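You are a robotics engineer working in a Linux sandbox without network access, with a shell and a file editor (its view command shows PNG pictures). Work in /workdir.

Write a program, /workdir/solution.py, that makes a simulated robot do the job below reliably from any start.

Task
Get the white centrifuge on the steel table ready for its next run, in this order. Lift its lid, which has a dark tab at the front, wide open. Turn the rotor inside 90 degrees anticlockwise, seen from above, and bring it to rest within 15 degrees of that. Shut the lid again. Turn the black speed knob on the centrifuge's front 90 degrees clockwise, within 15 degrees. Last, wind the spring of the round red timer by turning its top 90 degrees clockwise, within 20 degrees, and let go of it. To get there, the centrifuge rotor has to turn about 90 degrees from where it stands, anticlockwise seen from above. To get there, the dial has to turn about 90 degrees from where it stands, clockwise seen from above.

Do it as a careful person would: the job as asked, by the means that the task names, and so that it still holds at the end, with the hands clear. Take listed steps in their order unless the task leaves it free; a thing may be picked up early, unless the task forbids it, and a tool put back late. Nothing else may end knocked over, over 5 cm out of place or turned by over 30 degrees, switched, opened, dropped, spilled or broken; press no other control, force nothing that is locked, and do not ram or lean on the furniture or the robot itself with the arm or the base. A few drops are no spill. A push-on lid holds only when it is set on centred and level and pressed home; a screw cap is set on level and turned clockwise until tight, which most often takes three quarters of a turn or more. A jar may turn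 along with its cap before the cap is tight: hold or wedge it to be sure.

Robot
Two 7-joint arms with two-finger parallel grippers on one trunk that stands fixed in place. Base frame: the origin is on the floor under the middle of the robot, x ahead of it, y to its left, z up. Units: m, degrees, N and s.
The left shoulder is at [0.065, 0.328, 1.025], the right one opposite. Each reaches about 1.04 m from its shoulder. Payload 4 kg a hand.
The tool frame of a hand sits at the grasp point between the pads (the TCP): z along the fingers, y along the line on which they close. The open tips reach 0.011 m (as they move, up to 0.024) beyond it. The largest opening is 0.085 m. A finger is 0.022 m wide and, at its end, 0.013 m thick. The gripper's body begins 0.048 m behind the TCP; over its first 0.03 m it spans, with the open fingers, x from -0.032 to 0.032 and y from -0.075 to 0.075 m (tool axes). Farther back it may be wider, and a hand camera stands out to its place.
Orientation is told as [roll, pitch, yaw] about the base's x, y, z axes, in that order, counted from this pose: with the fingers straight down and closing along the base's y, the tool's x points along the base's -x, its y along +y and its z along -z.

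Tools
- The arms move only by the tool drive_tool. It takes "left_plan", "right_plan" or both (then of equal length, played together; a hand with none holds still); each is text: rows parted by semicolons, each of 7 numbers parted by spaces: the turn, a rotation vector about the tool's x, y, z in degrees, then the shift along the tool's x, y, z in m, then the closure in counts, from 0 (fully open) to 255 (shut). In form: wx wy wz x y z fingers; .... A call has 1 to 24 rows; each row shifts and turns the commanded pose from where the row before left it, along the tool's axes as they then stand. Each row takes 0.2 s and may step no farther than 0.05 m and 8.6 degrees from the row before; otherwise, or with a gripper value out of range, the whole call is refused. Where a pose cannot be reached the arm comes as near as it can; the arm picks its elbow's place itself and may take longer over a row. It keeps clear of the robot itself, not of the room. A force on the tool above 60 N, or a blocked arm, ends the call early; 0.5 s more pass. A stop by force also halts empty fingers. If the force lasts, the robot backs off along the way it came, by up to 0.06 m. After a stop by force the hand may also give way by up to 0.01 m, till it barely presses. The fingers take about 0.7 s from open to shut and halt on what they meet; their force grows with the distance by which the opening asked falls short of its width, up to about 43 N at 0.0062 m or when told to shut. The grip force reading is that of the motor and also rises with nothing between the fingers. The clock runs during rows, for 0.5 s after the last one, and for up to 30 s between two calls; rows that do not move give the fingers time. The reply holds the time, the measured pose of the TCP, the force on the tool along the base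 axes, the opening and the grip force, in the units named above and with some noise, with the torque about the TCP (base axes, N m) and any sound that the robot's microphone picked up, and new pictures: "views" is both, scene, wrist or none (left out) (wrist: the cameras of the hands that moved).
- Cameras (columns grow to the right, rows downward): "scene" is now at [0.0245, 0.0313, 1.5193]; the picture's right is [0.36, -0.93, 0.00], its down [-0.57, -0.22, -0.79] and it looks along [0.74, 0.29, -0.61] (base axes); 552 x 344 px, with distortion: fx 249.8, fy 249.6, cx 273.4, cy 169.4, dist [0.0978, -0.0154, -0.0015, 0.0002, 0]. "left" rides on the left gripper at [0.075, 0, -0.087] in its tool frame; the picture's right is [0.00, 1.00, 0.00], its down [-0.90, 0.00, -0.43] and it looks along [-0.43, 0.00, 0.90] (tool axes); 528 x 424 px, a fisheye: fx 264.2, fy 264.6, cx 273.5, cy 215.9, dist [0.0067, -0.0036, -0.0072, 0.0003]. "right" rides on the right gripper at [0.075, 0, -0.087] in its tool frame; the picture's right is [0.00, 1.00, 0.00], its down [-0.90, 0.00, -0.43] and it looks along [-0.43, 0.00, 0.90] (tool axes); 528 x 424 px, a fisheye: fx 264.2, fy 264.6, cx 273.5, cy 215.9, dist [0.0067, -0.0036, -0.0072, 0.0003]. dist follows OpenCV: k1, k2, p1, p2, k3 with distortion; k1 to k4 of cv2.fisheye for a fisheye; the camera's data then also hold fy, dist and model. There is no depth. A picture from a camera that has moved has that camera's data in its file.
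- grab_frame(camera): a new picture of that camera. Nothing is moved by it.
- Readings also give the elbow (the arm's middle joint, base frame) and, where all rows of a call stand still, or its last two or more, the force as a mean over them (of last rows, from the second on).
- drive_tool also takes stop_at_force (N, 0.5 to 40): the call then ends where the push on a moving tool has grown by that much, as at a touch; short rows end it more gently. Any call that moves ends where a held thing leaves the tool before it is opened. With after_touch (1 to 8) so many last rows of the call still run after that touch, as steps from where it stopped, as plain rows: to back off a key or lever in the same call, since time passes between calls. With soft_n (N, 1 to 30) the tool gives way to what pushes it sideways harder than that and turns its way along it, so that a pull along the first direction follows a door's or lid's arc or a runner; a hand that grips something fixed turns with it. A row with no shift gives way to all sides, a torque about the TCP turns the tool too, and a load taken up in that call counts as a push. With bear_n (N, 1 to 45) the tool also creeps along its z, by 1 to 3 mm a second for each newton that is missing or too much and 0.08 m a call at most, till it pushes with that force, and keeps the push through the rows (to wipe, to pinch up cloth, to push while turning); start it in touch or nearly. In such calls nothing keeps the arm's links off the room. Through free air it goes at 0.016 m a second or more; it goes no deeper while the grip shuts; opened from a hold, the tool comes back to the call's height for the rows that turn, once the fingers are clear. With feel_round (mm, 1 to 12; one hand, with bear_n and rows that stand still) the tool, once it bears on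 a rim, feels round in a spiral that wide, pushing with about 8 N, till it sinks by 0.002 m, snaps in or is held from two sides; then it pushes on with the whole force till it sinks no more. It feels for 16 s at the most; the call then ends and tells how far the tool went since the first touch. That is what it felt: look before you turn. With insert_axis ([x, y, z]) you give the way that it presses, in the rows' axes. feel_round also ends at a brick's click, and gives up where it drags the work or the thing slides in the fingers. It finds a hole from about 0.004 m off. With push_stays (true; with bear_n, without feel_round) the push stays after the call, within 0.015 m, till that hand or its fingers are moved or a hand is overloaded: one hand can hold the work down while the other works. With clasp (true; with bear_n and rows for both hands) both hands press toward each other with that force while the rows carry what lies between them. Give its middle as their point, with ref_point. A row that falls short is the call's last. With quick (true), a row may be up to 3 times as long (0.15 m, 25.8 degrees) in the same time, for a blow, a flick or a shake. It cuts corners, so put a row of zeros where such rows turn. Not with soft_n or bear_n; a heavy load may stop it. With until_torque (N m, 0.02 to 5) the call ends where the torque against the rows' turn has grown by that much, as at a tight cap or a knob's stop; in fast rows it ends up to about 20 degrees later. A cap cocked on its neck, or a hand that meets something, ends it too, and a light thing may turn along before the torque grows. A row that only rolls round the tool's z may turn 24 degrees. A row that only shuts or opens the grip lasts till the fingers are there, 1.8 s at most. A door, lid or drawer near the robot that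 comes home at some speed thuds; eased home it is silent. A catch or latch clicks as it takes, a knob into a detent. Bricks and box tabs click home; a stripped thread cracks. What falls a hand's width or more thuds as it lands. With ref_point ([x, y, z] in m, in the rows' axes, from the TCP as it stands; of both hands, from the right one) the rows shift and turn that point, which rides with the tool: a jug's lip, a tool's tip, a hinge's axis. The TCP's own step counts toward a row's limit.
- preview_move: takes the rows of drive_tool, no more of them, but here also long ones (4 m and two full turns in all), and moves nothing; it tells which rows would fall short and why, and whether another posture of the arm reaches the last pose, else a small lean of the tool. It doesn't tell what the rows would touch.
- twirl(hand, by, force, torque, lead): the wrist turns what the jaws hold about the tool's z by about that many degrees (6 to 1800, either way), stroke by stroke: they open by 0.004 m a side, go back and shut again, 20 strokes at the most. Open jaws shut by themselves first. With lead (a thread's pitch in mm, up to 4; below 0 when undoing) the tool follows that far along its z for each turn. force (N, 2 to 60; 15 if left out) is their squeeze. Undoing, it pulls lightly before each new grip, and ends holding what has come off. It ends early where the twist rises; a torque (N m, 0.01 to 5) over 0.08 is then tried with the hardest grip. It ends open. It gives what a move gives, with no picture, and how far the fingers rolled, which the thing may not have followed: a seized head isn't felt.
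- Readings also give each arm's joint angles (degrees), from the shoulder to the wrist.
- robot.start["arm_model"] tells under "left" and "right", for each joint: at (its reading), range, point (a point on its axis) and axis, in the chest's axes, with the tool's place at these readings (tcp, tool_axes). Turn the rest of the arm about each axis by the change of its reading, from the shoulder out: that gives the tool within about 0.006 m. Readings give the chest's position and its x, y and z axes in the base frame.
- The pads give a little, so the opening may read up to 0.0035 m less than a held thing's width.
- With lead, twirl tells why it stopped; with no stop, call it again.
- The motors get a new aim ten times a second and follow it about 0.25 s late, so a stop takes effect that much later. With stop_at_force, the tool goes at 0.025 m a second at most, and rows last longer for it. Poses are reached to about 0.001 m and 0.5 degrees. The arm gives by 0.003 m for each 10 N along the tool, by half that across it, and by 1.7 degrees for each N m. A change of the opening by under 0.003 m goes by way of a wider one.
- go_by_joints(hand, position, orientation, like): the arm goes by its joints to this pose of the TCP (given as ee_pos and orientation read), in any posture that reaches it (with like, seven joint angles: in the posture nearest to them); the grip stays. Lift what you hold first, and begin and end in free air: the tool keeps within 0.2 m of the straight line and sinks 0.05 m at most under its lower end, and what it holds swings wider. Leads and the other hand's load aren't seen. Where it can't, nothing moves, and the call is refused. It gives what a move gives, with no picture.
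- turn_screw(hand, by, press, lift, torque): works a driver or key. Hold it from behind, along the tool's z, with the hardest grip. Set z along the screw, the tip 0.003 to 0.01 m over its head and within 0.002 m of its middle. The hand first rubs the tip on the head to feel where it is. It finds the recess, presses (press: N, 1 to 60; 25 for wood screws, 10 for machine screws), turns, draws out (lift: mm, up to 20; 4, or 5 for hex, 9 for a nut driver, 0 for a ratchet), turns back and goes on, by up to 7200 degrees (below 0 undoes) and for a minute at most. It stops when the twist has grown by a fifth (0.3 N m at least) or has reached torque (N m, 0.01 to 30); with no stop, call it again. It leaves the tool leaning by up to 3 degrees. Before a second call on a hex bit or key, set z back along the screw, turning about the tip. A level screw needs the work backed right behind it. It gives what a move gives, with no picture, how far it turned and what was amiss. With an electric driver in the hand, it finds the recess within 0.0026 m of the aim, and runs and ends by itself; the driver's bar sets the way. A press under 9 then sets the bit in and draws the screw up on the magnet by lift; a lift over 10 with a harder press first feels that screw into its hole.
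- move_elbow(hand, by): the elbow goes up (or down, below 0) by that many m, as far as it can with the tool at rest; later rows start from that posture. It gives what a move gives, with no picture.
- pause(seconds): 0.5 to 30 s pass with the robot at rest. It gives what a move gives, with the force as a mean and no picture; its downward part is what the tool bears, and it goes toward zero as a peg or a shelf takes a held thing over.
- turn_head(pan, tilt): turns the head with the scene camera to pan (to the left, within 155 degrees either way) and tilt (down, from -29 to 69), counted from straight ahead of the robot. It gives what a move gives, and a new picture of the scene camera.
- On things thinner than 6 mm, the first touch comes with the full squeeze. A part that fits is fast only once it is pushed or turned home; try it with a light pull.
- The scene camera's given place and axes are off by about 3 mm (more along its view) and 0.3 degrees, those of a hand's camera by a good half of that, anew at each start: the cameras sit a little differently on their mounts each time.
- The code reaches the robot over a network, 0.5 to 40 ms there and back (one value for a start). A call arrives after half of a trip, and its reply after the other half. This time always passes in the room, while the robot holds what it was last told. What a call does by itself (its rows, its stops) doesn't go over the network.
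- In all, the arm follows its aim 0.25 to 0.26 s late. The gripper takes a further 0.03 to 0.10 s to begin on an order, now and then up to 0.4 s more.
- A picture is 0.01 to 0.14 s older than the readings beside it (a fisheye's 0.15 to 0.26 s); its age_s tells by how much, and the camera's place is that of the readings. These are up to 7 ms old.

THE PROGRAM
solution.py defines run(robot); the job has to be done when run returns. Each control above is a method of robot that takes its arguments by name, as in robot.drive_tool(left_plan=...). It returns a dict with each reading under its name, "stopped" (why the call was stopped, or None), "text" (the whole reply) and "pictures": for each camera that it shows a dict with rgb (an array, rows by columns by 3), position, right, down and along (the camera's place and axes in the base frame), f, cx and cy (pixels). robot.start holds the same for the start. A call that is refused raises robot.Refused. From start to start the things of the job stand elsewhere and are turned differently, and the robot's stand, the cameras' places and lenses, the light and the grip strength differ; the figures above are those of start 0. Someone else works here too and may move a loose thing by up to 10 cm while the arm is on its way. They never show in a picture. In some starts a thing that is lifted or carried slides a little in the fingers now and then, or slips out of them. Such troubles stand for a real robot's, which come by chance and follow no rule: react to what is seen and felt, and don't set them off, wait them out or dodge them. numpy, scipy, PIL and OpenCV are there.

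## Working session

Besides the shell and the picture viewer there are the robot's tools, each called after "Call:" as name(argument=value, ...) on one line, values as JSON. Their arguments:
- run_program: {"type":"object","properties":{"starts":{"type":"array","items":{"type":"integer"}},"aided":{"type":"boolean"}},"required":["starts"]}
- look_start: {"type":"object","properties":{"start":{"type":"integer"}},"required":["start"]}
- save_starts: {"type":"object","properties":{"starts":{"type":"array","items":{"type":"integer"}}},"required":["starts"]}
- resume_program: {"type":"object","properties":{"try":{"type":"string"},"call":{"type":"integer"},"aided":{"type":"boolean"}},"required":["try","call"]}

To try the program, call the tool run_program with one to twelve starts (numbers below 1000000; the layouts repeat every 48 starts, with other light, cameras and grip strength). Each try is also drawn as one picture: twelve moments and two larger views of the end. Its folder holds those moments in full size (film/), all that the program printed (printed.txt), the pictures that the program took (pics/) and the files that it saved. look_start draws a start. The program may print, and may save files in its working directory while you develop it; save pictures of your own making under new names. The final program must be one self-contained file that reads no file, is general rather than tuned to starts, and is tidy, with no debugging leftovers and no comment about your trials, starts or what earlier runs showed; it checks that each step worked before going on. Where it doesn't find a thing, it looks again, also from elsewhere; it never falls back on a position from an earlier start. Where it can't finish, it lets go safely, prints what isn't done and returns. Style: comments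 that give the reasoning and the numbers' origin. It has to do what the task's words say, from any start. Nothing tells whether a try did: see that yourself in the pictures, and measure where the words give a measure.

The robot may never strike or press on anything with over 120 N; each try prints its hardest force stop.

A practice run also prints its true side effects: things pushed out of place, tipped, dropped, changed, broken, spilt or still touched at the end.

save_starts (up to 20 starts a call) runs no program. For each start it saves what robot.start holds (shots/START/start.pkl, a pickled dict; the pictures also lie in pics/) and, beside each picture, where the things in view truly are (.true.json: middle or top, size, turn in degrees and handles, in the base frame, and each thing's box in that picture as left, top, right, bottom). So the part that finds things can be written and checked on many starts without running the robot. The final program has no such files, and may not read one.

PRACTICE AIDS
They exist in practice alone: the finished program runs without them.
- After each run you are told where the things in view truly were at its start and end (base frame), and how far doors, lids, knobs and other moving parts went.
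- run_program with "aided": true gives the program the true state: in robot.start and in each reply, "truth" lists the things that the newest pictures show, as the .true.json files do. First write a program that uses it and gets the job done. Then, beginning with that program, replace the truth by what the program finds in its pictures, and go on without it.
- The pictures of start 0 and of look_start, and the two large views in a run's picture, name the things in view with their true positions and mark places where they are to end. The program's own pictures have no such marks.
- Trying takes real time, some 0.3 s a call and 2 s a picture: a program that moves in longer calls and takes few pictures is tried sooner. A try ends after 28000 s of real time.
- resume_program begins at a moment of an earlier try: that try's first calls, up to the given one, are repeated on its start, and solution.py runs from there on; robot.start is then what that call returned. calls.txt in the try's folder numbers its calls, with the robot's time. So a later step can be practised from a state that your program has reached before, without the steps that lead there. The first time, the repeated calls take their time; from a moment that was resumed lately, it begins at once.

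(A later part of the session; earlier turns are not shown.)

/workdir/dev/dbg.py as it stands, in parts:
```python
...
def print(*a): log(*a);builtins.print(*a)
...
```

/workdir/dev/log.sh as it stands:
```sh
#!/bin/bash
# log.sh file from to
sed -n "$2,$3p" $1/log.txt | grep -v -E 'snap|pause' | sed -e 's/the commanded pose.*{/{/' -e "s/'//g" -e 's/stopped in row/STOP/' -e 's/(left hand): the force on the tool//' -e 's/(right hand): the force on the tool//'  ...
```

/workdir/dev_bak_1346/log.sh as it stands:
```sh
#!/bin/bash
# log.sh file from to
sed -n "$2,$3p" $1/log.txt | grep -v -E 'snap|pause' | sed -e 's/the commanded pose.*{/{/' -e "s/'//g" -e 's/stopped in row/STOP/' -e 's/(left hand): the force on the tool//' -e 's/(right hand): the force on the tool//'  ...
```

Call:
run_program(starts=[51,52,72,73,75,80,81,62,64,54,59,60])

```text
start 51: the program ran to its end; ended at 273 s after 162 calls; force stops 0; side effects: none; picture: runs/029_start51/film.png
truly, at the start (base frame, m): centrifuge lid middle [0.707, 0.141, 1.076], turned to -0.0 degrees (shut 0.0, open 100.0); centrifuge speed knob middle [0.623, 0.015, 0.932], turned to 0.0 degrees (shut 0.0, open 270.0); dial middle [0.939, -0.396, 0.948], turned to 0.0 degrees (shut 0.0, open 355.0); centrifuge middle [0.709, 0.143, 0.98], turned -45.0 degrees
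truly, at the end (base frame, m): centrifuge lid middle [0.707, 0.141, 1.076], turned to -0.0 degrees (shut 0.0, open 100.0); centrifuge speed knob middle [0.623, 0.015, 0.932], turned to 90.2 degrees (shut 0.0, open 270.0); dial middle [0.945, -0.402, 0.948], turned to 89.2 degrees (shut 0.0, open 355.0)
truly, parts that move: centrifuge lid turns from 0 (shut) to 100 (open) degrees: -0 at the start, -0 to 100 on the way, -0 at the end; centrifuge speed knob turns from 0 (shut) to 270 (open) degrees: 0 at the start, 0 to 90.2 on the way, 90.2 at the end; dial turns from 0 (shut) to 355 (open) degrees: 0 at the start, 0 to 91.1 on the way, 89.2 at the end; centrifuge power button slides from 0 (shut) to 2 (open) mm: -0 at the start, -0 to -0 on the way, -0 at the end; centrifuge rotor turns from 0 (shut) to 180 (open) degrees: 0 at the start, 0 to 89.4 on the way, 89.4 at the end; lab balance tare button slides from 0 (shut) to 2 (open) mm: -0 at the start, -0 to -0 on the way, -0 at the end; lab balance side door slides from 0 (shut) to 108 (open) mm: 0 at the start, 0 to 0 on the way, 0 at the end; stirrer plate heat dial turns from 270 (shut) to 0 (open) degrees: 270 at the start, 270 to 270 on the way, 270 at the end
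Done: rotor 89 degrees anticlockwise, speed knob 89 and timer 94 degrees clockwise, lid shut.

start 52: the program ran to its end; ended at 271 s after 182 calls; force stops 0; side effects: none; picture: runs/029_start52/film.png
truly, at the start (base frame, m): centrifuge lid middle [0.549, -0.35, 1.076], turned to -0.0 degrees (shut 0.0, open 100.0); centrifuge speed knob middle [0.401, -0.38, 0.932], turned to 0.0 degrees (shut 0.0, open 270.0); dial middle [0.338, -0.32, 0.948], turned to 0.0 degrees (shut 0.0, open 355.0); lab timer middle [0.338, -0.32, 0.917], turned -69.0 degrees; centrifuge power button middle [0.407, -0.434, 0.926], slid to -0.0 (shut 0.0, open 0.002); centrifuge middle [0.552, -0.35, 0.98], turned -90.0 degrees
truly, at the end (base frame, m): centrifuge lid middle [0.549, -0.35, 1.076], turned to -0.0 degrees (shut 0.0, open 100.0); centrifuge speed knob middle [0.401, -0.38, 0.932], turned to 90.3 degrees (shut 0.0, open 270.0); dial middle [0.339, -0.334, 0.948], turned to 88.6 degrees (shut 0.0, open 355.0); centrifuge power button middle [0.407, -0.434, 0.926], slid to -0.0 (shut 0.0, open 0.002); lab timer middle [0.339, -0.334, 0.917], turned -76.0 degrees
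truly, parts that move: centrifuge lid turns from 0 (shut) to 100 (open) degrees: -0 at the start, -0 to 100 on the way, -0 at the end; centrifuge speed knob turns from 0 (shut) to 270 (open) degrees: 0 at the start, 0 to 90.3 on the way, 90.3 at the end; dial turns from 0 (shut) to 355 (open) degrees: 0 at the start, 0 to 90.5 on the way, 88.6 at the end; centrifuge power button slides from 0 (shut) to 2 (open) mm: -0 at the start, -0 to -0 on the way, -0 at the end; centrifuge rotor turns from 0 (shut) to 180 (open) degrees: -0 at the start, -0 to 90.9 on the way, 90.9 at the end
Done: rotor 91 degrees anticlockwise, speed knob 89 and timer 96 degrees clockwise, lid shut.

start 72: the program ran to its end; ended at 258 s after 164 calls; force stops 0; side effects: none; picture: runs/029_start72/film.png
truly, at the start (base frame, m): centrifuge lid middle [0.636, 0.141, 1.076], turned to -0.0 degrees (shut 0.0, open 100.0); centrifuge speed knob middle [0.552, 0.015, 0.932], turned to 0.0 degrees (shut 0.0, open 270.0); dial middle [0.593, -0.17, 0.948], turned to 0.0 degrees (shut 0.0, open 355.0); lab timer middle [0.593, -0.17, 0.917], turned 110.0 degrees; centrifuge middle [0.638, 0.143, 0.98], turned -45.0 degrees; centrifuge power button middle [0.594, -0.019, 0.926], slid to -0.0 (shut 0.0, open 0.002); centrifuge plug middle [0.805, 0.451, 1.1], turned -45.0 degrees; centrifuge cord middle [0.775, 0.385, 0.943]
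truly, at the end (base frame, m): centrifuge lid middle [0.636, 0.141, 1.076], turned to -0.0 degrees (shut 0.0, open 100.0); centrifuge speed knob middle [0.552, 0.015, 0.932], turned to 89.6 degrees (shut 0.0, open 270.0); dial middle [0.597, -0.168, 0.948], turned to 87.4 degrees (shut 0.0, open 355.0); centrifuge middle [0.638, 0.143, 0.98], turned -45.0 degrees; centrifuge plug middle [0.805, 0.451, 1.1], turned -45.0 degrees; centrifuge cord middle [0.775, 0.385, 0.943]
truly, parts that move: centrifuge lid turns from 0 (shut) to 100 (open) degrees: -0 at the start, -0 to 100 on the way, -0 at the end; centrifuge speed knob turns from 0 (shut) to 270 (open) degrees: 0 at the start, 0 to 89.6 on the way, 89.6 at the end; dial turns from 0 (shut) to 355 (open) degrees: 0 at the start, 0 to 89.5 on the way, 87.4 at the end; centrifuge power button slides from 0 (shut) to 2 (open) mm: -0 at the start, -0 to -0 on the way, -0 at the end; lab balance side door slides from 0 (shut) to 108 (open) mm: 0 at the start, 0 to 0 on the way, 0 at the end; centrifuge rotor turns from 0 (shut) to 180 (open) degrees: -0 at the start, -0 to 90.6 on the way, 90.6 at the end
Done: rotor 91 degrees anticlockwise, speed knob 89 and timer 93 degrees clockwise, lid shut.

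start 73: the program ran to its end; ended at 189 s after 126 calls; force stops 0; side effects: none; picture: runs/029_start73/film.png
truly, at the start (base frame, m): centrifuge lid middle [0.549, -0.4, 1.076], turned to -0.0 degrees (shut 0.0, open 100.0); centrifuge speed knob middle [0.401, -0.43, 0.932], turned to 0.0 degrees (shut 0.0, open 270.0); dial middle [0.513, -0.666, 0.948], turned to 0.0 degrees (shut 0.0, open 355.0); lab timer middle [0.513, -0.666, 0.917], turned -81.0 degrees
truly, at the end (base frame, m): centrifuge lid middle [0.554, -0.393, 1.076], turned to -0.0 degrees (shut 0.0, open 100.0); centrifuge speed knob middle [0.403, -0.413, 0.932], turned to 0.0 degrees (shut 0.0, open 270.0); dial middle [0.513, -0.666, 0.948], turned to 0.0 degrees (shut 0.0, open 355.0); lab timer middle [0.513, -0.666, 0.917], turned -81.0 degrees
truly, parts that move: centrifuge lid turns from 0 (shut) to 100 (open) degrees: -0 at the start, -0 to 100 on the way, -0 at the end; centrifuge speed knob turns from 0 (shut) to 270 (open) degrees: 0 at the start, 0 to 0 on the way, 0 at the end; dial turns from 0 (shut) to 355 (open) degrees: 0 at the start, 0 to 0 on the way, 0 at the end; centrifuge power button slides from 0 (shut) to 2 (open) mm: -0 at the start, -0 to -0 on the way, -0 at the end; centrifuge rotor turns from 0 (shut) to 180 (open) degrees: 0 at the start, -0.1 to 92.6 on the way, 92.6 at the end; lab balance tare button slides from 0 (shut) to 2 (open) mm: -0 at the start, -0 to -0 on the way, -0 at the end; lab balance side door slides from 0 (shut) to 108 (open) mm: 0 at the start, 0 to 0 on the way, 0 at the end
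While turning the speed knob: the speed knob is not seen where it should be
While turning the speed knob: the speed knob is not seen where it should be
While turning the speed knob: the speed knob is not seen where it should be
While turning the speed knob: the speed knob is not seen where it should be
Given up (the speed knob is not seen where it should be). Not done: turning the speed knob, winding the timer.

start 75: the program ran to its end; ended at 247 s after 153 calls; force stops 0; side effects: none; picture: runs/029_start75/film.png
truly, at the start (base frame, m): centrifuge lid middle [0.649, 0.15, 1.076], turned to -0.0 degrees (shut 0.0, open 100.0); centrifuge speed knob middle [0.501, 0.12, 0.932], turned to 0.0 degrees (shut 0.0, open 270.0); dial middle [0.799, -0.108, 0.948], turned to 0.0 degrees (shut 0.0, open 355.0); lab balance tare button middle [0.551, -0.46, 0.961], slid to -0.0 (shut 0.0, open 0.002); bottle cap middle [0.45, -0.62, 1.069], turned -90.0 degrees; balance pan middle [0.671, -0.4, 0.993], turned -90.0 degrees; waste bottle middle [0.45, -0.62, 0.988], turned -90.0 degrees; lab balance side door middle [0.67, -0.501, 1.092], slid to 0.0 (shut 0.0, open 0.108); centrifuge power button middle [0.507, 0.066, 0.926], slid to -0.0 (shut 0.0, open 0.002); centrifuge middle [0.652, 0.15, 0.98], turned -90.0 degrees
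truly, at the end (base frame, m): centrifuge lid middle [0.649, 0.15, 1.076], turned to -0.0 degrees (shut 0.0, open 100.0); centrifuge speed knob middle [0.501, 0.12, 0.932], turned to 89.7 degrees (shut 0.0, open 270.0); dial middle [0.803, -0.112, 0.948], turned to 85.7 degrees (shut 0.0, open 355.0); lab balance tare button middle [0.551, -0.46, 0.961], slid to -0.0 (shut 0.0, open 0.002); bottle cap middle [0.45, -0.62, 1.069], turned -90.0 degrees; balance pan middle [0.671, -0.4, 0.993], turned -90.0 degrees; waste bottle middle [0.45, -0.62, 0.988], turned -90.0 degrees; lab balance side door middle [0.67, -0.501, 1.092], slid to 0.0 (shut 0.0, open 0.108); centrifuge power button middle [0.507, 0.066, 0.926], slid to -0.0 (shut 0.0, open 0.002); centrifuge middle [0.652, 0.15, 0.98], turned -90.0 degrees
truly, parts that move: centrifuge lid turns from 0 (shut) to 100 (open) degrees: -0 at the start, -0 to 100 on the way, -0 at the end; centrifuge speed knob turns from 0 (shut) to 270 (open) degrees: 0 at the start, 0 to 89.7 on the way, 89.7 at the end; dial turns from 0 (shut) to 355 (open) degrees: 0 at the start, 0 to 88.6 on the way, 85.7 at the end; lab balance tare button slides from 0 (shut) to 2 (open) mm: -0 at the start, -0 to -0 on the way, -0 at the end; lab balance side door slides from 0 (shut) to 108 (open) mm: 0 at the start, 0 to 0 on the way, 0 at the end; centrifuge power button slides from 0 (shut) to 2 (open) mm: -0 at the start, -0 to -0 on the way, -0 at the end; centrifuge rotor turns from 0 (shut) to 180 (open) degrees: 0 at the start, 0 to 89.1 on the way, 89.1 at the end
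Done: rotor 90 degrees anticlockwise, speed knob 88 and timer 94 degrees clockwise, lid shut.

start 80: the program ran to its end; ended at 266 s after 160 calls; force stops 0; side effects: none; picture: runs/029_start80/film.png
truly, at the start (base frame, m): centrifuge lid middle [0.565, 0.282, 1.076], turned to -0.0 degrees (shut 0.0, open 100.0); centrifuge speed knob middle [0.481, 0.156, 0.932], turned to 0.0 degrees (shut 0.0, open 270.0); dial middle [0.763, -0.24, 0.948], turned to 0.0 degrees (shut 0.0, open 355.0); centrifuge middle [0.567, 0.284, 0.98], turned -45.0 degrees; centrifuge power button middle [0.524, 0.122, 0.926], slid to -0.0 (shut 0.0, open 0.002); centrifuge cord middle [0.705, 0.526, 0.943]; centrifuge plug middle [0.734, 0.593, 1.1], turned -45.0 degrees
truly, at the end (base frame, m): centrifuge lid middle [0.565, 0.282, 1.076], turned to -0.0 degrees (shut 0.0, open 100.0); centrifuge speed knob middle [0.481, 0.156, 0.932], turned to 90.1 degrees (shut 0.0, open 270.0); dial middle [0.77, -0.247, 0.948], turned to 82.7 degrees (shut 0.0, open 355.0); centrifuge middle [0.567, 0.284, 0.98], turned -45.0 degrees; centrifuge power button middle [0.524, 0.122, 0.926], slid to -0.0 (shut 0.0, open 0.002); centrifuge plug middle [0.734, 0.593, 1.1], turned -45.0 degrees
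truly, parts that move: centrifuge lid turns from 0 (shut) to 100 (open) degrees: -0 at the start, -0 to 100 on the way, -0 at the end; centrifuge speed knob turns from 0 (shut) to 270 (open) degrees: 0 at the start, 0 to 90.1 on the way, 90.1 at the end; dial turns from 0 (shut) to 355 (open) degrees: 0 at the start, 0 to 86.2 on the way, 82.7 at the end; centrifuge power button slides from 0 (shut) to 2 (open) mm: -0 at the start, -0 to -0 on the way, -0 at the end; centrifuge rotor turns from 0 (shut) to 180 (open) degrees: 0 at the start, 0 to 91.2 on the way, 91.2 at the end; lab balance side door slides from 0 (shut) to 108 (open) mm: 0 at the start, 0 to 0 on the way, 0 at the end; stirrer plate heat dial turns from 270 (shut) to 0 (open) degrees: 270 at the start, 270 to 270 on the way, 270 at the end; lab balance tare button slides from 0 (shut) to 2 (open) mm: -0 at the start, -0 to -0 on the way, -0 at the end
Done: rotor 90 degrees anticlockwise, speed knob 90 and timer 93 degrees clockwise, lid shut.

start 81: the program ran to its end; ended at 243 s after 159 calls; force stops 0; side effects: none; picture: runs/029_start81/film.png
truly, at the start (base frame, m): centrifuge lid middle [0.649, -0.4, 1.076], turned to -0.0 degrees (shut 0.0, open 100.0); centrifuge speed knob middle [0.501, -0.43, 0.932], turned to 0.0 degrees (shut 0.0, open 270.0); dial middle [0.65, -0.671, 0.948], turned to 0.0 degrees (shut 0.0, open 355.0); centrifuge middle [0.652, -0.4, 0.98], turned -90.0 degrees
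truly, at the end (base frame, m): centrifuge lid middle [0.649, -0.4, 1.076], turned to -0.0 degrees (shut 0.0, open 100.0); centrifuge speed knob middle [0.501, -0.43, 0.932], turned to 90.0 degrees (shut 0.0, open 270.0); dial middle [0.654, -0.681, 0.948], turned to 91.9 degrees (shut 0.0, open 355.0); centrifuge power button middle [0.507, -0.484, 0.926], slid to -0.0 (shut 0.0, open 0.002); centrifuge middle [0.652, -0.4, 0.98], turned -90.0 degrees
truly, parts that move: centrifuge lid turns from 0 (shut) to 100 (open) degrees: -0 at the start, -0 to 100 on the way, -0 at the end; centrifuge speed knob turns from 0 (shut) to 270 (open) degrees: 0 at the start, 0 to 90 on the way, 90 at the end; dial turns from 0 (shut) to 355 (open) degrees: 0 at the start, 0 to 93.4 on the way, 91.9 at the end; centrifuge power button slides from 0 (shut) to 2 (open) mm: -0 at the start, -0 to -0 on the way, -0 at the end; centrifuge rotor turns from 0 (shut) to 180 (open) degrees: 0 at the start, -0.1 to 89.5 on the way, 89.5 at the end; lab balance side door slides from 0 (shut) to 108 (open) mm: 0 at the start, 0 to 0 on the way, 0 at the end
Done: rotor 90 degrees anticlockwise, speed knob 90 and timer 95 degrees clockwise, lid shut.

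start 62: the program ran to its end; ended at 242 s after 160 calls; force stops 0; side effects: none; picture: runs/029_start62/film.png
truly, at the start (base frame, m): centrifuge lid middle [0.649, -0.4, 1.076], turned to -0.0 degrees (shut 0.0, open 100.0); centrifuge speed knob middle [0.501, -0.43, 0.932], turned to 0.0 degrees (shut 0.0, open 270.0); dial middle [0.65, -0.656, 0.948], turned to 0.0 degrees (shut 0.0, open 355.0); centrifuge middle [0.652, -0.4, 0.98], turned -90.0 degrees
truly, at the end (base frame, m): centrifuge lid middle [0.649, -0.4, 1.076], turned to -0.0 degrees (shut 0.0, open 100.0); centrifuge speed knob middle [0.501, -0.43, 0.932], turned to 89.3 degrees (shut 0.0, open 270.0); dial middle [0.654, -0.665, 0.948], turned to 90.1 degrees (shut 0.0, open 355.0); centrifuge power button middle [0.507, -0.484, 0.926], slid to -0.0 (shut 0.0, open 0.002); centrifuge middle [0.652, -0.4, 0.98], turned -90.0 degrees
truly, parts that move: centrifuge lid turns from 0 (shut) to 100 (open) degrees: -0 at the start, -0 to 100 on the way, -0 at the end; centrifuge speed knob turns from 0 (shut) to 270 (open) degrees: 0 at the start, 0 to 89.3 on the way, 89.3 at the end; dial turns from 0 (shut) to 355 (open) degrees: 0 at the start, 0 to 91.4 on the way, 90.1 at the end; centrifuge power button slides from 0 (shut) to 2 (open) mm: -0 at the start, -0 to -0 on the way, -0 at the end; centrifuge rotor turns from 0 (shut) to 180 (open) degrees: 0 at the start, 0 to 90.7 on the way, 90.7 at the end; lab balance side door slides from 0 (shut) to 108 (open) mm: 0 at the start, 0 to 0 on the way, 0 at the end
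Done: rotor 90 degrees anticlockwise, speed knob 89 and timer 92 degrees clockwise, lid shut.

start 64: the program ran to its end; ended at 269 s after 174 calls; force stops 0; side effects: none; picture: runs/029_start64/film.png
truly, at the start (base frame, m): centrifuge lid middle [0.599, -0.4, 1.076], turned to -0.0 degrees (shut 0.0, open 100.0); centrifuge speed knob middle [0.451, -0.43, 0.932], turned to 0.0 degrees (shut 0.0, open 270.0); dial middle [0.603, -0.656, 0.948], turned to 0.0 degrees (shut 0.0, open 355.0); centrifuge power button middle [0.457, -0.484, 0.926], slid to -0.0 (shut 0.0, open 0.002); centrifuge middle [0.602, -0.4, 0.98], turned -90.0 degrees; lab timer middle [0.603, -0.656, 0.917], turned -55.0 degrees
truly, at the end (base frame, m): centrifuge lid middle [0.599, -0.4, 1.076], turned to -0.0 degrees (shut 0.0, open 100.0); centrifuge speed knob middle [0.451, -0.43, 0.932], turned to 90.3 degrees (shut 0.0, open 270.0); dial middle [0.603, -0.654, 0.948], turned to 88.8 degrees (shut 0.0, open 355.0); centrifuge power button middle [0.457, -0.484, 0.926], slid to -0.0 (shut 0.0, open 0.002); centrifuge middle [0.602, -0.4, 0.98], turned -90.0 degrees; lab timer middle [0.603, -0.654, 0.917], turned -56.0 degrees
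truly, parts that move: centrifuge lid turns from 0 (shut) to 100 (open) degrees: -0 at the start, -0 to 100 on the way, -0 at the end; centrifuge speed knob turns from 0 (shut) to 270 (open) degrees: 0 at the start, 0 to 90.3 on the way, 90.3 at the end; dial turns from 0 (shut) to 355 (open) degrees: 0 at the start, 0 to 90.5 on the way, 88.8 at the end; centrifuge power button slides from 0 (shut) to 2 (open) mm: -0 at the start, -0 to -0 on the way, -0 at the end; centrifuge rotor turns from 0 (shut) to 180 (open) degrees: 0 at the start, -0.1 to 89.1 on the way, 89.1 at the end; lab balance side door slides from 0 (shut) to 108 (open) mm: 0 at the start, 0 to 0 on the way, 0 at the end
Done: rotor 90 degrees anticlockwise, speed knob 89 and timer 93 degrees clockwise, lid shut.

start 54: the program ran to its end; ended at 259 s after 165 calls; force stops 0; side effects: none; picture: runs/029_start54/film.png
truly, at the start (base frame, m): centrifuge lid middle [0.636, 0.141, 1.076], turned to -0.0 degrees (shut 0.0, open 100.0); centrifuge speed knob middle [0.552, 0.015, 0.932], turned to 0.0 degrees (shut 0.0, open 270.0); dial middle [0.788, -0.273, 0.948], turned to 0.0 degrees (shut 0.0, open 355.0); centrifuge middle [0.638, 0.143, 0.98], turned -45.0 degrees; centrifuge power button middle [0.594, -0.019, 0.926], slid to -0.0 (shut 0.0, open 0.002); centrifuge plug middle [0.805, 0.451, 1.1], turned -45.0 degrees; centrifuge cord middle [0.775, 0.385, 0.943]
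truly, at the end (base frame, m): centrifuge lid middle [0.636, 0.141, 1.076], turned to -0.0 degrees (shut 0.0, open 100.0); centrifuge speed knob middle [0.552, 0.015, 0.932], turned to 89.6 degrees (shut 0.0, open 270.0); dial middle [0.791, -0.27, 0.948], turned to 89.6 degrees (shut 0.0, open 355.0); centrifuge power button middle [0.594, -0.019, 0.926], slid to -0.0 (shut 0.0, open 0.002)
truly, parts that move: centrifuge lid turns from 0 (shut) to 100 (open) degrees: -0 at the start, -0 to 100 on the way, -0 at the end; centrifuge speed knob turns from 0 (shut) to 270 (open) degrees: 0 at the start, 0 to 89.6 on the way, 89.6 at the end; dial turns from 0 (shut) to 355 (open) degrees: 0 at the start, 0 to 90.9 on the way, 89.6 at the end; centrifuge power button slides from 0 (shut) to 2 (open) mm: -0 at the start, -0 to -0 on the way, -0 at the end; lab balance side door slides from 0 (shut) to 108 (open) mm: 0 at the start, 0 to 0 on the way, 0 at the end; centrifuge rotor turns from 0 (shut) to 180 (open) degrees: -0 at the start, -0.1 to 90.4 on the way, 90.4 at the end; lab balance tare button slides from 0 (shut) to 2 (open) mm: -0 at the start, -0 to -0 on the way, -0 at the end
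Done: rotor 90 degrees anticlockwise, speed knob 89 and timer 93 degrees clockwise, lid shut.

start 59: the program ran to its end; ended at 264 s after 165 calls; force stops 0; side effects: none; picture: runs/029_start59/film.png
truly, at the start (base frame, m): centrifuge lid middle [0.599, -0.4, 1.076], turned to -0.0 degrees (shut 0.0, open 100.0); centrifuge speed knob middle [0.451, -0.43, 0.932], turned to 0.0 degrees (shut 0.0, open 270.0); dial middle [0.428, -0.717, 0.948], turned to 0.0 degrees (shut 0.0, open 355.0); centrifuge power button middle [0.457, -0.484, 0.926], slid to -0.0 (shut 0.0, open 0.002); centrifuge middle [0.602, -0.4, 0.98], turned -90.0 degrees; lab timer middle [0.428, -0.717, 0.917], turned -134.0 degrees
truly, at the end (base frame, m): centrifuge lid middle [0.599, -0.4, 1.076], turned to -0.0 degrees (shut 0.0, open 100.0); centrifuge speed knob middle [0.451, -0.43, 0.932], turned to 90.5 degrees (shut 0.0, open 270.0); dial middle [0.43, -0.719, 0.948], turned to 90.1 degrees (shut 0.0, open 355.0); centrifuge power button middle [0.457, -0.484, 0.926], slid to -0.0 (shut 0.0, open 0.002); centrifuge middle [0.602, -0.4, 0.98], turned -90.0 degrees; lab timer middle [0.43, -0.719, 0.917], turned -135.0 degrees
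truly, parts that move: centrifuge lid turns from 0 (shut) to 100 (open) degrees: -0 at the start, -0 to 100 on the way, -0 at the end; centrifuge speed knob turns from 0 (shut) to 270 (open) degrees: 0 at the start, 0 to 91.2 on the way, 90.5 at the end; dial turns from 0 (shut) to 355 (open) degrees: 0 at the start, 0 to 91.9 on the way, 90.1 at the end; centrifuge power button slides from 0 (shut) to 2 (open) mm: -0 at the start, -0 to -0 on the way, -0 at the end; centrifuge rotor turns from 0 (shut) to 180 (open) degrees: -0 at the start, -0.1 to 90.4 on the way, 90.4 at the end; lab balance side door slides from 0 (shut) to 108 (open) mm: 0 at the start, 0 to 0 on the way, 0 at the end; lab balance tare button slides from 0 (shut) to 2 (open) mm: -0 at the start, -0 to -0 on the way, -0 at the end
Done: rotor 89 degrees anticlockwise, speed knob 89 and timer 94 degrees clockwise, lid shut.

start 60: the program ran to its end; ended at 248 s after 156 calls; force stops 0; side effects: none; picture: runs/029_start60/film.png
truly, at the start (base frame, m): centrifuge lid middle [0.707, 0.141, 1.076], turned to -0.0 degrees (shut 0.0, open 100.0); centrifuge speed knob middle [0.623, 0.015, 0.932], turned to 0.0 degrees (shut 0.0, open 270.0); dial middle [0.655, -0.121, 0.948], turned to 0.0 degrees (shut 0.0, open 355.0); lab timer middle [0.655, -0.121, 0.917], turned 149.0 degrees; centrifuge middle [0.709, 0.143, 0.98], turned -45.0 degrees
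truly, at the end (base frame, m): centrifuge lid middle [0.707, 0.141, 1.076], turned to -0.0 degrees (shut 0.0, open 100.0); centrifuge speed knob middle [0.623, 0.015, 0.932], turned to 89.8 degrees (shut 0.0, open 270.0); dial middle [0.659, -0.128, 0.948], turned to 92.6 degrees (shut 0.0, open 355.0); centrifuge middle [0.709, 0.143, 0.98], turned -45.0 degrees
truly, parts that move: centrifuge lid turns from 0 (shut) to 100 (open) degrees: -0 at the start, -0 to 100 on the way, -0 at the end; centrifuge speed knob turns from 0 (shut) to 270 (open) degrees: 0 at the start, 0 to 89.8 on the way, 89.8 at the end; dial turns from 0 (shut) to 355 (open) degrees: 0 at the start, 0 to 93.6 on the way, 92.6 at the end; centrifuge power button slides from 0 (shut) to 2 (open) mm: -0 at the start, -0 to -0 on the way, -0 at the end; centrifuge rotor turns from 0 (shut) to 180 (open) degrees: -0 at the start, -0 to 90.1 on the way, 90.1 at the end
Done: rotor 90 degrees anticlockwise, speed knob 89 and timer 95 degrees clockwise, lid shut.
```

```bash
cd /workdir/dev; python3 sum.py 029; ./log.sh ../runs/029_start73 1 200 200
```

```text
51  1N tabL 3N rotorL(22,180,1) 4N 30/32,30/30,29/28 edgeL 2N knobL(47,8,-1) 4N 30/32,30/28,30/28 timerR(55,200,1) 10N 32/32,31/32,31/33
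52  1N tabR 2N rotorR(0,20,1) 6N 30/28,31/31,30/32 edgeL 2N timerL(38,140,1) 4N knobL(58,24,-1) 7N 30/30,30/26,32/30 timerL(45,140,1) 11N 32/32,31/32,30/34
54  1N tabR 1N rotorL(12,180,-1) 5N 30/30,30/31,29/30 edgeL 2N knobL(53,8,-1) 7N 30/32,29/28,31/28 timerR(38,160,1) 11N 32/32,21/21,22/21,24/23
59  1N tabR 1N rotorR(12,200,-1) 4N 30/30,30/32,29/28 edgeR 3N knobR(62,-24,-1) 4N 30/29,30/29,31/28 timerR(45,200,1) 10N 31/32,31/33,30/30
60  1N tabL 3N rotorL(22,180,1) 5N 30/31,30/31,28/29 edgeL 3N knobL(53,16,-1) 4N 30/31,30/29,30/28 timerL(45,180,1) 10N 31/31,31/30?,32/33
62
     1N tabR 1N rotorR(12,280,-1) 5N 30/32,29/29,30/30 edgeR 3N knobR(58,-16,-1) 8N 30/33,29/30,29/27 timerR(45,180,1) 10N 31/32,31/31,31/32
    REFUSED go_by_joints it found no way there; nothing moved
64  1N tabR 2N rotorR(12,200,-1) 4N 30/28,30/30,31/31 edgeR 2N knobR(62,-24,-1) 4N 30/30,30/28,31/28 timerR(45,200,1) 11N 31/32,31/31,16/15,17/15
72
     1N tabR 2N rotorL(12,180,-1) 4N 30/30,30/30,30/31 edgeL 3N knobL(53,8,-1) 3N 30/31,30/29,30/28 timerL(45,160,1) 11N 31/31,31/29,16/15,17/16
    dq14
73
     1N tabR 2N rotorR(0,340,-1) 4N 30/30,30/29,30/32 edgeL 2N knobR(62,-24,-1) 1N
    dq11
    While turning the speed knob: the speed knob is not seen where it should be
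    While turning the speed knob: the speed knob is not seen where it should be
    While turning the speed knob: the speed knob is not seen where it should be
    While turning the speed knob: the speed knob is not seen where it should be
    Given up (the speed knob is not seen where it should be). Not done: turning the speed knob, winding the timer.
75  1N tabL 2N rotorL(12,260,-1) 4N 30/31,30/30,30/29 edgeL 3N knobL(58,-16,-1) 5N 30/29,31/30,30/26 timerR(38,180,1) 11N 31/33,31/31,31/31
80  1N tabL 2N rotorL(12,160,1) 4N 30/32,29/30,29/30 edgeL 2N knobL(47,-8,-1) 7N 30/33,29/28,30/29 timerR(45,220,1) 11N 32/35,31/32?,30/31
81  1N tabR 2N rotorR(12,300,-1) 5N 30/30,30/30,30/30 edgeR 3N knobR(58,-16,-1) 5N 30/30,30/30,30/30 timerR(45,180,1) 11N 31/32,31/31,32/33
#1 go r t4 [ 203.6 -318.8  238.6] F [ 0.2  0.6 -0.6] M [ 0.01 -0.02 -0.01] w85.4 g0 [-91, -3, -29, 93, -3, 84, -72] dq9 
#2 go r t7 [ 140.  -267.9  244.8] F [ 0.4  0.1 -0.5] M [ 0.02 -0.02 -0.01] w85.4 g0 [-69, -10, -16, 99, -9, 79, -36] dq1 
#3 go r t10 [  70.5 -236.3  252.7] F [ 0.5 -0.3  0.5] M [ 0.   -0.01 -0.01] w85.4 g0 [-53, -18, -9, 105, -14, 75, 1] dq0 
#4 go r t12 [  -0.4 -224.   260.8] F [-0.8 -0.4  0.1] M [ 0.01  0.03 -0.05] w85.4 g0 [-36, -26, -2, 112, -18, 69, 37] dq2 
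#5 preview every row is in reach
#6 dr r t13 [  -0.2 -224.   260.7] F [-0.2  1.  -0.1] M [0.02 0.03 0.01] w85.4 g0 [-36, -26, -2, 112, -18, 69, 36]  
PLAN the lids tab right [array([ 0.  ,  0.5 , -0.87]), array([ 0.  ,  0.97, -0.26])] 24 options 1.1s cost 0.7
#7 dr r t13 [  -0.2 -224.   260.7] F [ 0.6  0.4 -0.3] M [-0.    0.01  0.01] w85.4 g0 [-36, -26, -2, 112, -18, 69, 36]  
RELOC [1.9 0.8 3.1] 0.04 -> [ 0.5528 -0.3998  0.8997] -90.02
#10 dr r t17 [   0.5 -118.1  216.3] F [-0.2  0.6  0.2] M [ 0.   -0.04 -0.05] w85.4 g0 [-34, -11, -13, 110, -16, 53, 28]  
#11 dr r t19 [   0.1 -119.6  205.1] F [ 0.3 -0.9  0.1] M [-0.02 -0.02 -0.04] w85.4 g0 [-34, -11, -13, 112, -16, 51, 28]  STOP 11  changed by as much as was asked; the commanded pose now lies on the ro
RELOC [0.  0.  0.3] 0.00 -> [ 0.5528 -0.3998  0.9   ] -90.02
#12 dr r t20 [   0.3 -119.2  245.8] F [-0.   0.8 -0.3] M [-0.02  0.02  0.01] w85.4 g0 [-34, -12, -12, 105, -15, 58, 26]  
#13 dr r t22 [  -1.1 -167.7  180.8] F [-0.2  0.7 -0.2] M [ 0.01 -0.05  0.01] w85.4 g0 [-33, -17, -7, 121, -19, 50, 34]  
#14 dr r t25 [  -0.2 -158.8  181.5] F [ 0.  -0.2 -1. ] M [0.03 0.03 0.01] w85.4 g0 [-32, -15, -8, 120, -19, 49, 34]  STOP 10  changed by as much as was asked; the commanded pose now lies on the rows l
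RELOC [ 0.  -0.9  0. ] 0.00 -> [ 0.5519 -0.3998  0.9   ] -90.02
#15 dr r t26 [  -0.3 -197.5  182.7] F [-0.4 -0.3 -0.5] M [ 0.04 -0.01 -0.01] w85.4 g0 [-32, -21, -3, 124, -19, 52, 38]  
#16 dr r t27 [   0.3 -187.1  192.2] F [ 0.  -0.8  0.6] M [0.   0.   0.01] w20.5 g0 [-32, -20, -4, 121, -19, 53, 36]  
#17 dr r t29 [   0.2 -169.3  161.8] F [-0.3  0.5  0.2] M [0.01 0.   0.01] w20.5 g0 [-31, -16, -6, 124, -20, 46, 36]  
#18 dr r t34 [  0.3 -45.2 406.5] F [-0.2 -1.   0. ] M [-0.01 -0.01  0.01] w20.5 g0 [-28, -15, -5, 96, -27, 48, 32]  
#19 dr r t38 [ -0.8 150.6 428.7] F [-1.4 -0.4  0.6] M [-0.04 -0.02 -0.05] w20.5 g0 [-24, 6, -14, 91, -47, 13, 50]  
#20 dr r t39 [ -0.3 150.4 428.6] F [-0.7 -0.6  0. ] M [-0.01 -0.01  0.  ] w20.5 g0 [-24, 6, -14, 91, -47, 13, 50]  
#21 dr r t40 [  0.9  64.9 450. ] F [0.4 0.2 0.1] M [0.03 0.01 0.05] w20.5 g0 [-29, -6, -11, 98, -54, 22, 56]  
#22 dr r t42 [  0.2  64.8 450.5] F [ 0.3  0.1 -0.3] M [ 0.01  0.02 -0.01] w85.3 g0 [-29, -6, -12, 98, -54, 22, 55]  
#25 go r t47 [-66.3  73.  320.8] F [ 0.3 -0.4  0. ] M [-0.    0.01  0.01] w85.3 g0 [-20, 10, -8, 78, -26, 59, 66] dq0 
#26 go r t50 [  0.3  -0.7 226.8] F [-0.5  0.3 -1.2] M [-0.01 -0.    0.01] w85.3 g0 [-12, 26, -6, 58, 3, 96, 76] dq1 
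#27 preview every row is in reach
#28 dr r t50 [  0.1  -0.5 226.7] F [ 1.1  0.  -1.5] M [-0.02  0.01 -0.01] w85.3 g0 [-12, 26, -6, 58, 3, 96, 76]  
PLAN the rotor right (0, 340, -1) 136 options 1.1s cost 0.0
#29 dr r t51 [  0.1  -0.5 226.7] F [-0.5 -0.4  0. ] M [-0.01  0.04 -0.03] w45.5 g0 [-12, 26, -6, 58, 3, 96, 76]  
#32 dr r t54 [ -0.9   0.7 186.2] F [ 0.3 -1.2  0.9] M [0.07 0.   0.03] w45.5 g0 [-10, 26, -3, 66, 2, 88, 62]  
#33 dr r t56 [ -0.3  -0.1 146.4] F [ 0.5 -0.6  0.1] M [ 0.   -0.02 -0.01] w45.5 g0 [-10, 26, -4, 72, 2, 82, 62]  
#34 dr r t57 [ -0.1   0.4 147.4] F [0.6 1.  0.8] M [-0.08  0.01  0.01] w24.3 g37 [-10, 26, -4, 72, 2, 82, 62]  
#35 dr r t60 [ -0.1   0.2 147.4] F [ 0.4  0.2 -0.3] M [0.03 0.01 0.03] w24.3 g37 [-14, 27, -10, 72, 5, 82, 89]  
#36 dr r t61 [ -0.1   0.2 147.4] F [0.1 0.7 0.4] M [-0.    0.01  0.01] w44.5 g0 [-14, 27, -10, 72, 5, 82, 89]  
#37 dr r t62 [  0.4   0.8 187.5] F [-0.5  0.5 -0.2] M [ 0.03  0.02 -0.01] w44.5 g0 [-14, 26, -10, 65, 4, 89, 90]  
#38 dr r t63 [ -1.    0.5 226.9] F [0.4 0.2 0. ] M [ 0.02  0.01 -0.02] w44.5 g0 [-12, 26, -7, 58, 3, 96, 76]  
TURN rolled 29.8 -> 29.9; best 30 0.89, far -0.12
#41 dr r t66 [ -0.5  -0.9 186.4] F [-0.3 -0.8  0.7] M [ 0.    0.   -0.02] w44.5 g0 [-11, 26, -4, 66, 2, 89, 62]  
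#42 dr r t68 [ -0.3  -1.2 146.7] F [-0.2 -0.1 -0.8] M [-0.01  0.02 -0.02] w44.5 g0 [-11, 26, -4, 72, 2, 82, 62]  
#43 dr r t69 [  0.6  -0.1 146.9] F [ 1.8  1.9 -0.7] M [ 0.05 -0.06  0.  ] w24.3 g37 [-11, 26, -4, 72, 2, 82, 62]  
#44 dr r t72 [  0.7   0.1 147.8] F [3.3 1.9 1.8] M [ 0.01 -0.11  0.  ] w23.9 g35 [-14, 27, -9, 72, 4, 82, 90]  
#45 dr r t74 [ -0.8  -0.4 146.6] F [-0.1  0.4  0.5] M [-0.02 -0.   -0.01] w44.6 g0 [-14, 27, -9, 72, 4, 82, 90]  
#46 dr r t74 [ -1.1  -0.2 186.4] F [-0.3 -0.7 -0.5] M [-0.02 -0.03  0.03] w44.6 g0 [-13, 26, -9, 65, 4, 89, 90]  
#47 dr r t76 [  0.9  -0.4 227.1] F [-0.1 -0.4  0.6] M [-0.02  0.02  0.01] w44.6 g0 [-12, 26, -6, 58, 2, 96, 77]  
TURN rolled 29.8 -> 29.4; best 29 0.84, far -0.07
#50 dr r t78 [  0.3  -1.2 186.3] F [-0.9 -0.7  0.8] M [0.03 0.01 0.03] w44.6 g0 [-10, 26, -3, 66, 1, 89, 62]  
#51 dr r t80 [  0.4  -0.8 146.5] F [-0.4 -0.4 -0.8] M [ 0.   -0.03 -0.02] w44.6 g0 [-10, 26, -3, 72, 1, 82, 62]  
#52 dr r t82 [  0.7  -0.3 146.9] F [ 1.   2.6 -0.7] M [ 0.06  0.   -0.01] w24.8 g37 [-10, 26, -3, 72, 1, 82, 62]  
#53 dr r t84 [  0.7  -0.2 148.3] F [0.1 2.6 1.4] M [ 0.08 -0.05 -0.04] w23.9 g34 [-14, 26, -10, 72, 4, 82, 90]  
#54 dr r t85 [  0.6  -0.7 146.3] F [ 0.2  0.2 -0.6] M [-0.02 -0.03  0.  ] w44.3 g0 [-14, 27, -10, 72, 4, 81, 90]  
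#55 dr r t86 [  1.    0.1 186.6] F [ 0.3 -0.5 -1.1] M [-0.01  0.01  0.  ] w44.3 g0 [-14, 26, -10, 66, 4, 88, 90]  
#56 dr r t87 [ -0.8  -0.  226.6] F [0.4 0.6 0.1] M [-0.04 -0.01 -0.02] w44.8 g0 [-12, 26, -7, 58, 3, 96, 76]  
TURN rolled 30.3 -> 31.1; best 32 0.80, far -0.10
PLAN park right
#59 go r t95 [ 143.5 -108.8  257.1] F [ 0.   0.  -0.1] M [-0.03 -0.    0.  ] w44.8 g0 [-30, 18, -2, 65, 1, 98, 108] dq1 
#60 go r t97 [ 220.6 -252.5  279.7] F [0.1 0.3 0. ] M [-0.01 -0.   -0.03] w44.8 g0 [-49, 9, 2, 72, 0, 99, 141] dq2 
#61 go l t100 [-759.8  -12.8  315.9] F [ 0.2  0.7 -0.8] M [ 0.   -0.03  0.  ] w85.5 g0 [-66, 4, -71, 83, 14, 63, -116] dq4 
#62 go l t103 [-572.   171.   369.8] F [ 0.5 -0.1 -0.4] M [ 0.    0.   -0.01] w85.5 g0 [-30, 25, -65, 76, 44, 36, -77] dq2 
#63 go l t105 [-174.8  120.7  329.4] F [ 0.  -1.  -0.3] M [-0.01  0.03  0.  ] w85.5 g0 [7, 46, -59, 70, 78, 8, -40] dq0 
#64 preview every row is in reach
#65 dr l t106 [-175.2  121.1  329.1] F [ 1.4 -0.9 -0.1] M [-0.05 -0.01  0.01] w85.5 g0 [7, 46, -59, 70, 78, 8, -40]  
PLAN the lids edge left [array([ 0.81,  0.55, -0.21]), array([ 0.52,  0.74, -0.42])] 540 options 1.9s cost 0.4
#66 dr l t107 [-175.2  121.1  329. ] F [ 0.  -0.2  0. ] M [-0.01 -0.    0.01] w65.1 g0 [7, 46, -59, 70, 78, 8, -40]  
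#67 dr l t108 [-134.8  148.2  318. ] F [0.2 0.  0.1] M [0.02 0.02 0.02] w65.1 g0 [12, 54, -64, 59, 75, 14, -29]  
#68 dr l t110 [-102.3  171.4  310. ] F [0.4 0.  0.1] M [ 0.04 -0.03 -0.01] w65.1 g0 [18, 60, -69, 48, 72, 18, -18]  
#69 dr l t117 [-83.3 -34.  392.5] F [ 0.5 -0.5 -0.6] M [-0.05 -0.   -0.06] w65.6 g1 [33, 35, -53, 68, 93, 38, -14]  
#70 dr l t121 [  -2.5 -154.9  212.2] F [ 1.2 -1.2 -1.2] M [ 0.    0.   -0.01] w65.6 g1 [60, 48, -43, 65, 99, 62, -3]  
#71 dr l t125 [  -0.1 -155.2  192.2] F [-0.2  0.5 -0.2] M [-0.01 -0.03  0.  ] w65.2 g0 [60, 49, -42, 67, 101, 61, -3]  
#72 dr l t127 [ -47.7 -222.3  230.6] F [0.7 0.6 0.7] M [-0.05  0.04  0.05] w65.2 g0 [62, 40, -43, 77, 97, 66, -7]  
#73 dr l t128 [ -47.1 -221.2  230.5] F [ 0.3  0.  -0.3] M [-0.02 -0.02 -0.03] w84.8 g0 [62, 40, -43, 77, 97, 66, -7]  
PLAN park left
#76 go l t131 [ -85.2 -167.5  226.7] F [ 0.1 -0.2 -0.8] M [-0.02 -0.02 -0.01] w84.8 g0 [58, 39, -42, 77, 93, 68, -12] dq0 
#77 go l t134 [-601.2   73.3  239.9] F [ 0.1 -0.5  0.2] M [-0.02 -0.04 -0.01] w84.8 g0 [27, 26, -16, 80, 62, 77, -45] dq0 
#78 go l t136 [-964.4 -137.5  248.4] F [ 0.8  0.2 -0.2] M [0.05 0.   0.  ] w84.8 g0 [-5, 13, 8, 82, 31, 88, -79] dq0 
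#79 go l t139 [-1011.3  -375.9   269.7] F [-0.2 -0.1  0. ] M [ 0.   -0.01  0.  ] w84.8 g0 [-34, 0, 35, 84, 0, 98, -112] dq1 
#80 go l t139 [-1019.7  -372.1   279.4] F [-0.6  0.1 -0.5] M [-0.04 -0.01  0.  ] w84.8 g0 [-33, -1, 34, 83, 0, 98, -112] dq1 
#81 go r t143 [ 457.1 -330.1  331.1] F [0.6 0.  0.6] M [ 0.04  0.03 -0.03] w45.1 g0 [-55, 7, 3, 81, 33, 59, 128] dq6 
#82 go r t145 [ 543.1 -293.1  435.8] F [ 0.2 -0.7  1. ] M [-0.01 -0.    0.03] w45.1 g0 [-67, 5, -4, 91, 68, 19, 115] dq6 
#83 go r t148 [ 456.5 -180.9  370.1] F [ 0.3 -0.1 -0.6] M [-0.01  0.01  0.  ] w45.1 g0 [-86, 4, -17, 101, 104, -20, 100] dq0 
#84 go r t151 [ 236.9 -224.8  183.7] F [ 0.4 -0.7  0. ] M [-0.02 -0.02 -0.03] w45.1 g0 [-85, 2, -10, 111, 138, -60, 86] dq11 
#85 go r t152 [  64.1 -204.4  109.6] F [-1.6 -0.1 -0.2] M [-0.01 -0.03 -0.03] w45.1 g0 [-85, 5, -26, 122, 142, -64, 72] dq3 
#86 preview every row is in reach
#87 dr r t153 [  64.8 -204.9  109.7] F [-0.3 -0.5  0.6] M [ 0.   -0.01  0.  ] w45.1 g0 [-85, 5, -26, 121, 142, -64, 73]  
PLAN the speed knob right (62, -24, -1) 38 options 1.4s cost 2.4
#88 dr r t154 [  64.8 -204.8  109.7] F [ 0.4 -0.4 -0.1] M [-0.01 -0.    0.01] w40.9 g0 [-85, 5, -26, 121, 142, -64, 73]  
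While turning the speed knob: the speed knob is not seen where it should be
#91 turn_head {pan: -41.25359220394506, tilt: 33.80394437523325} 
#96 go r t160 [  64.8 -204.8  109.7] F [ 0.7 -0.6 -0.4] M [-0.01  0.01  0.01] w40.9 g0 [-85, 5, -26, 121, 142, -64, 73] dq0 
#97 preview every row is in reach
#98 dr r t161 [  64.8 -204.8  109.7] F [-0.6 -0.6  0.4] M [ 0.03 -0.01 -0.02] w40.9 g0 [-85, 5, -26, 121, 142, -64, 73]  
PLAN the speed knob right (62, -24, -1) 38 options 0.6s cost 2.4
While turning the speed knob: the speed knob is not seen where it should be
#101 turn_head {pan: -41.25359220394506, tilt: 33.80394437523325} 
#106 go r t167 [  64.8 -204.8  109.7] F [-0.7  0.8  0.5] M [-0.02  0.02  0.  ] w40.9 g0 [-85, 5, -26, 121, 142, -64, 73] dq0 
#107 preview every row is in reach
#108 dr r t168 [  64.8 -204.8  109.7] F [-0.8  0.9  0.7] M [-0.    0.02 -0.01] w40.9 g0 [-85, 5, -26, 121, 142, -64, 73]  
PLAN the speed knob right (62, -24, -1) 38 options 0.6s cost 2.4
While turning the speed knob: the speed knob is not seen where it should be
#111 turn_head {pan: -41.25359220394506, tilt: 33.80394437523325} 
#116 go r t173 [  64.8 -204.8  109.7] F [-0.2 -0.1 -0.2] M [ 0.04 -0.02 -0.01] w40.9 g0 [-85, 5, -26, 121, 142, -64, 73] dq0 
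#117 preview every row is in reach
#118 dr r t174 [  64.8 -204.8  109.7] F [ 0.4  0.1 -0.5] M [-0.02 -0.02  0.05] w40.9 g0 [-85, 5, -26, 121, 142, -64, 73]  
PLAN the speed knob right (62, -24, -1) 38 options 0.6s cost 2.4
While turning the speed knob: the speed knob is not seen where it should be
Given up (the speed knob is not seen where it should be). Not done: turning the speed knob, winding the timer.
#121 go r t178 [ 226.9 -284.3  154.2] F [0.4 0.2 0.2] M [0.03 0.02 0.01] w40.6 g0 [-114, -7, -23, 128, 124, -55, 52] dq3 
#122 go r t180 [ 409.1 -323.4  265.8] F [-0.3 -0.7  0. ] M [0.01 0.   0.01] w40.7 g0 [-111, -5, -24, 120, 100, -27, 19] dq2 
#123 go r t182 [ 492.9 -425.7  335.4] F [ 0.4  0.1 -0.8] M [-0.01  0.03 -0.01] w40.7 g0 [-105, -2, -23, 111, 73, 3, -10] dq2 
#124 go r t185 [ 479.1 -503.5  315. ] F [-0.1 -0.1  0.1] M [ 0.02 -0.02  0.  ] w40.7 g0 [-102, 0, -24, 103, 51, 31, -46] dq0 
#125 go r t187 [ 392.1 -486.2  246.7] F [-0.1 -0.   0. ] M [ 0.   -0.01 -0.04] w40.7 g0 [-98, 2, -24, 95, 26, 60, -77] dq1 
#126 go r t190 [ 256.2 -387.3  229.6] F [-0.3 -0.5  0.2] M [0.01 0.01 0.01] w40.7 g0 [-99, 5, -30, 86, 3, 89, -111] dq3 
```

View /workdir/runs/029_start73/film.png

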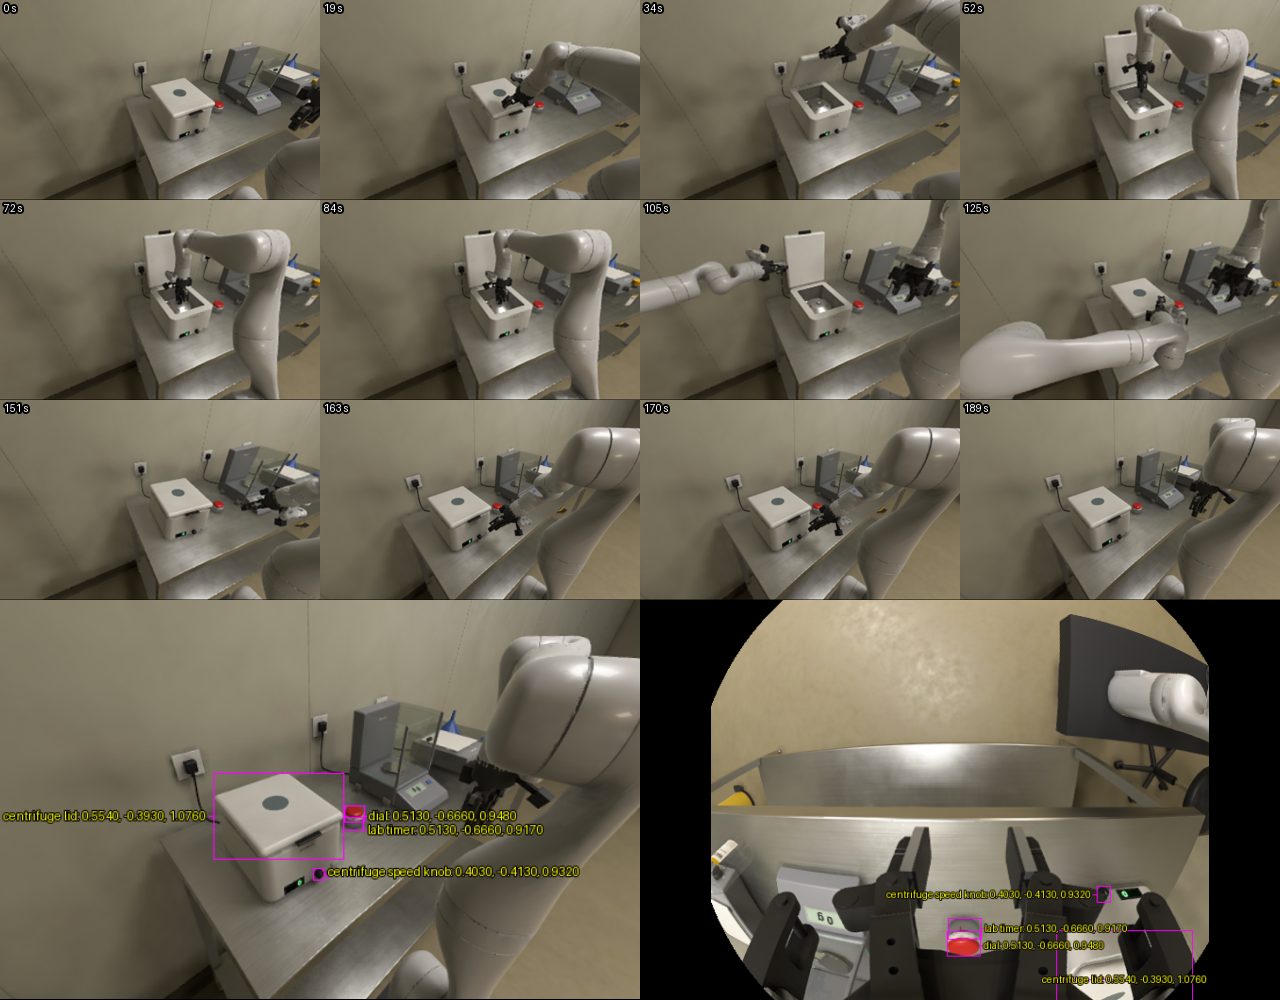

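```bash
cd /workdir/runs/029_start73; ls film; python3 - <<'E'
import cv2,glob,numpy as np
f=sorted(glob.glob('film/*'));f=[x for x in f if x.endswith(('png','jpg'))]
ims=[cv2.imread(f[i]) for i in (0,7,8)];h,w=ims[0].shape[:2];print(h,w)
c=[cv2.resize(i[int(h*.33):int(h*.75),int(w*.42):int(w*.75)],None,fx=3,fy=3,interpolation=cv2.INTER_CUBIC) for i in ims]
c[1]=cv2.absdiff(c[0],c[2])*3
cv2.imwrite('/tmp/m.png',np.hstack(c))
E
```

```text
00_0s.png
01_19s.png
02_34s.png
03_52s.png
04_72s.png
05_84s.png
06_105s.png
07_125s.png
08_151s.png
09_163s.png
10_170s.png
11_189s.png
400 640
```

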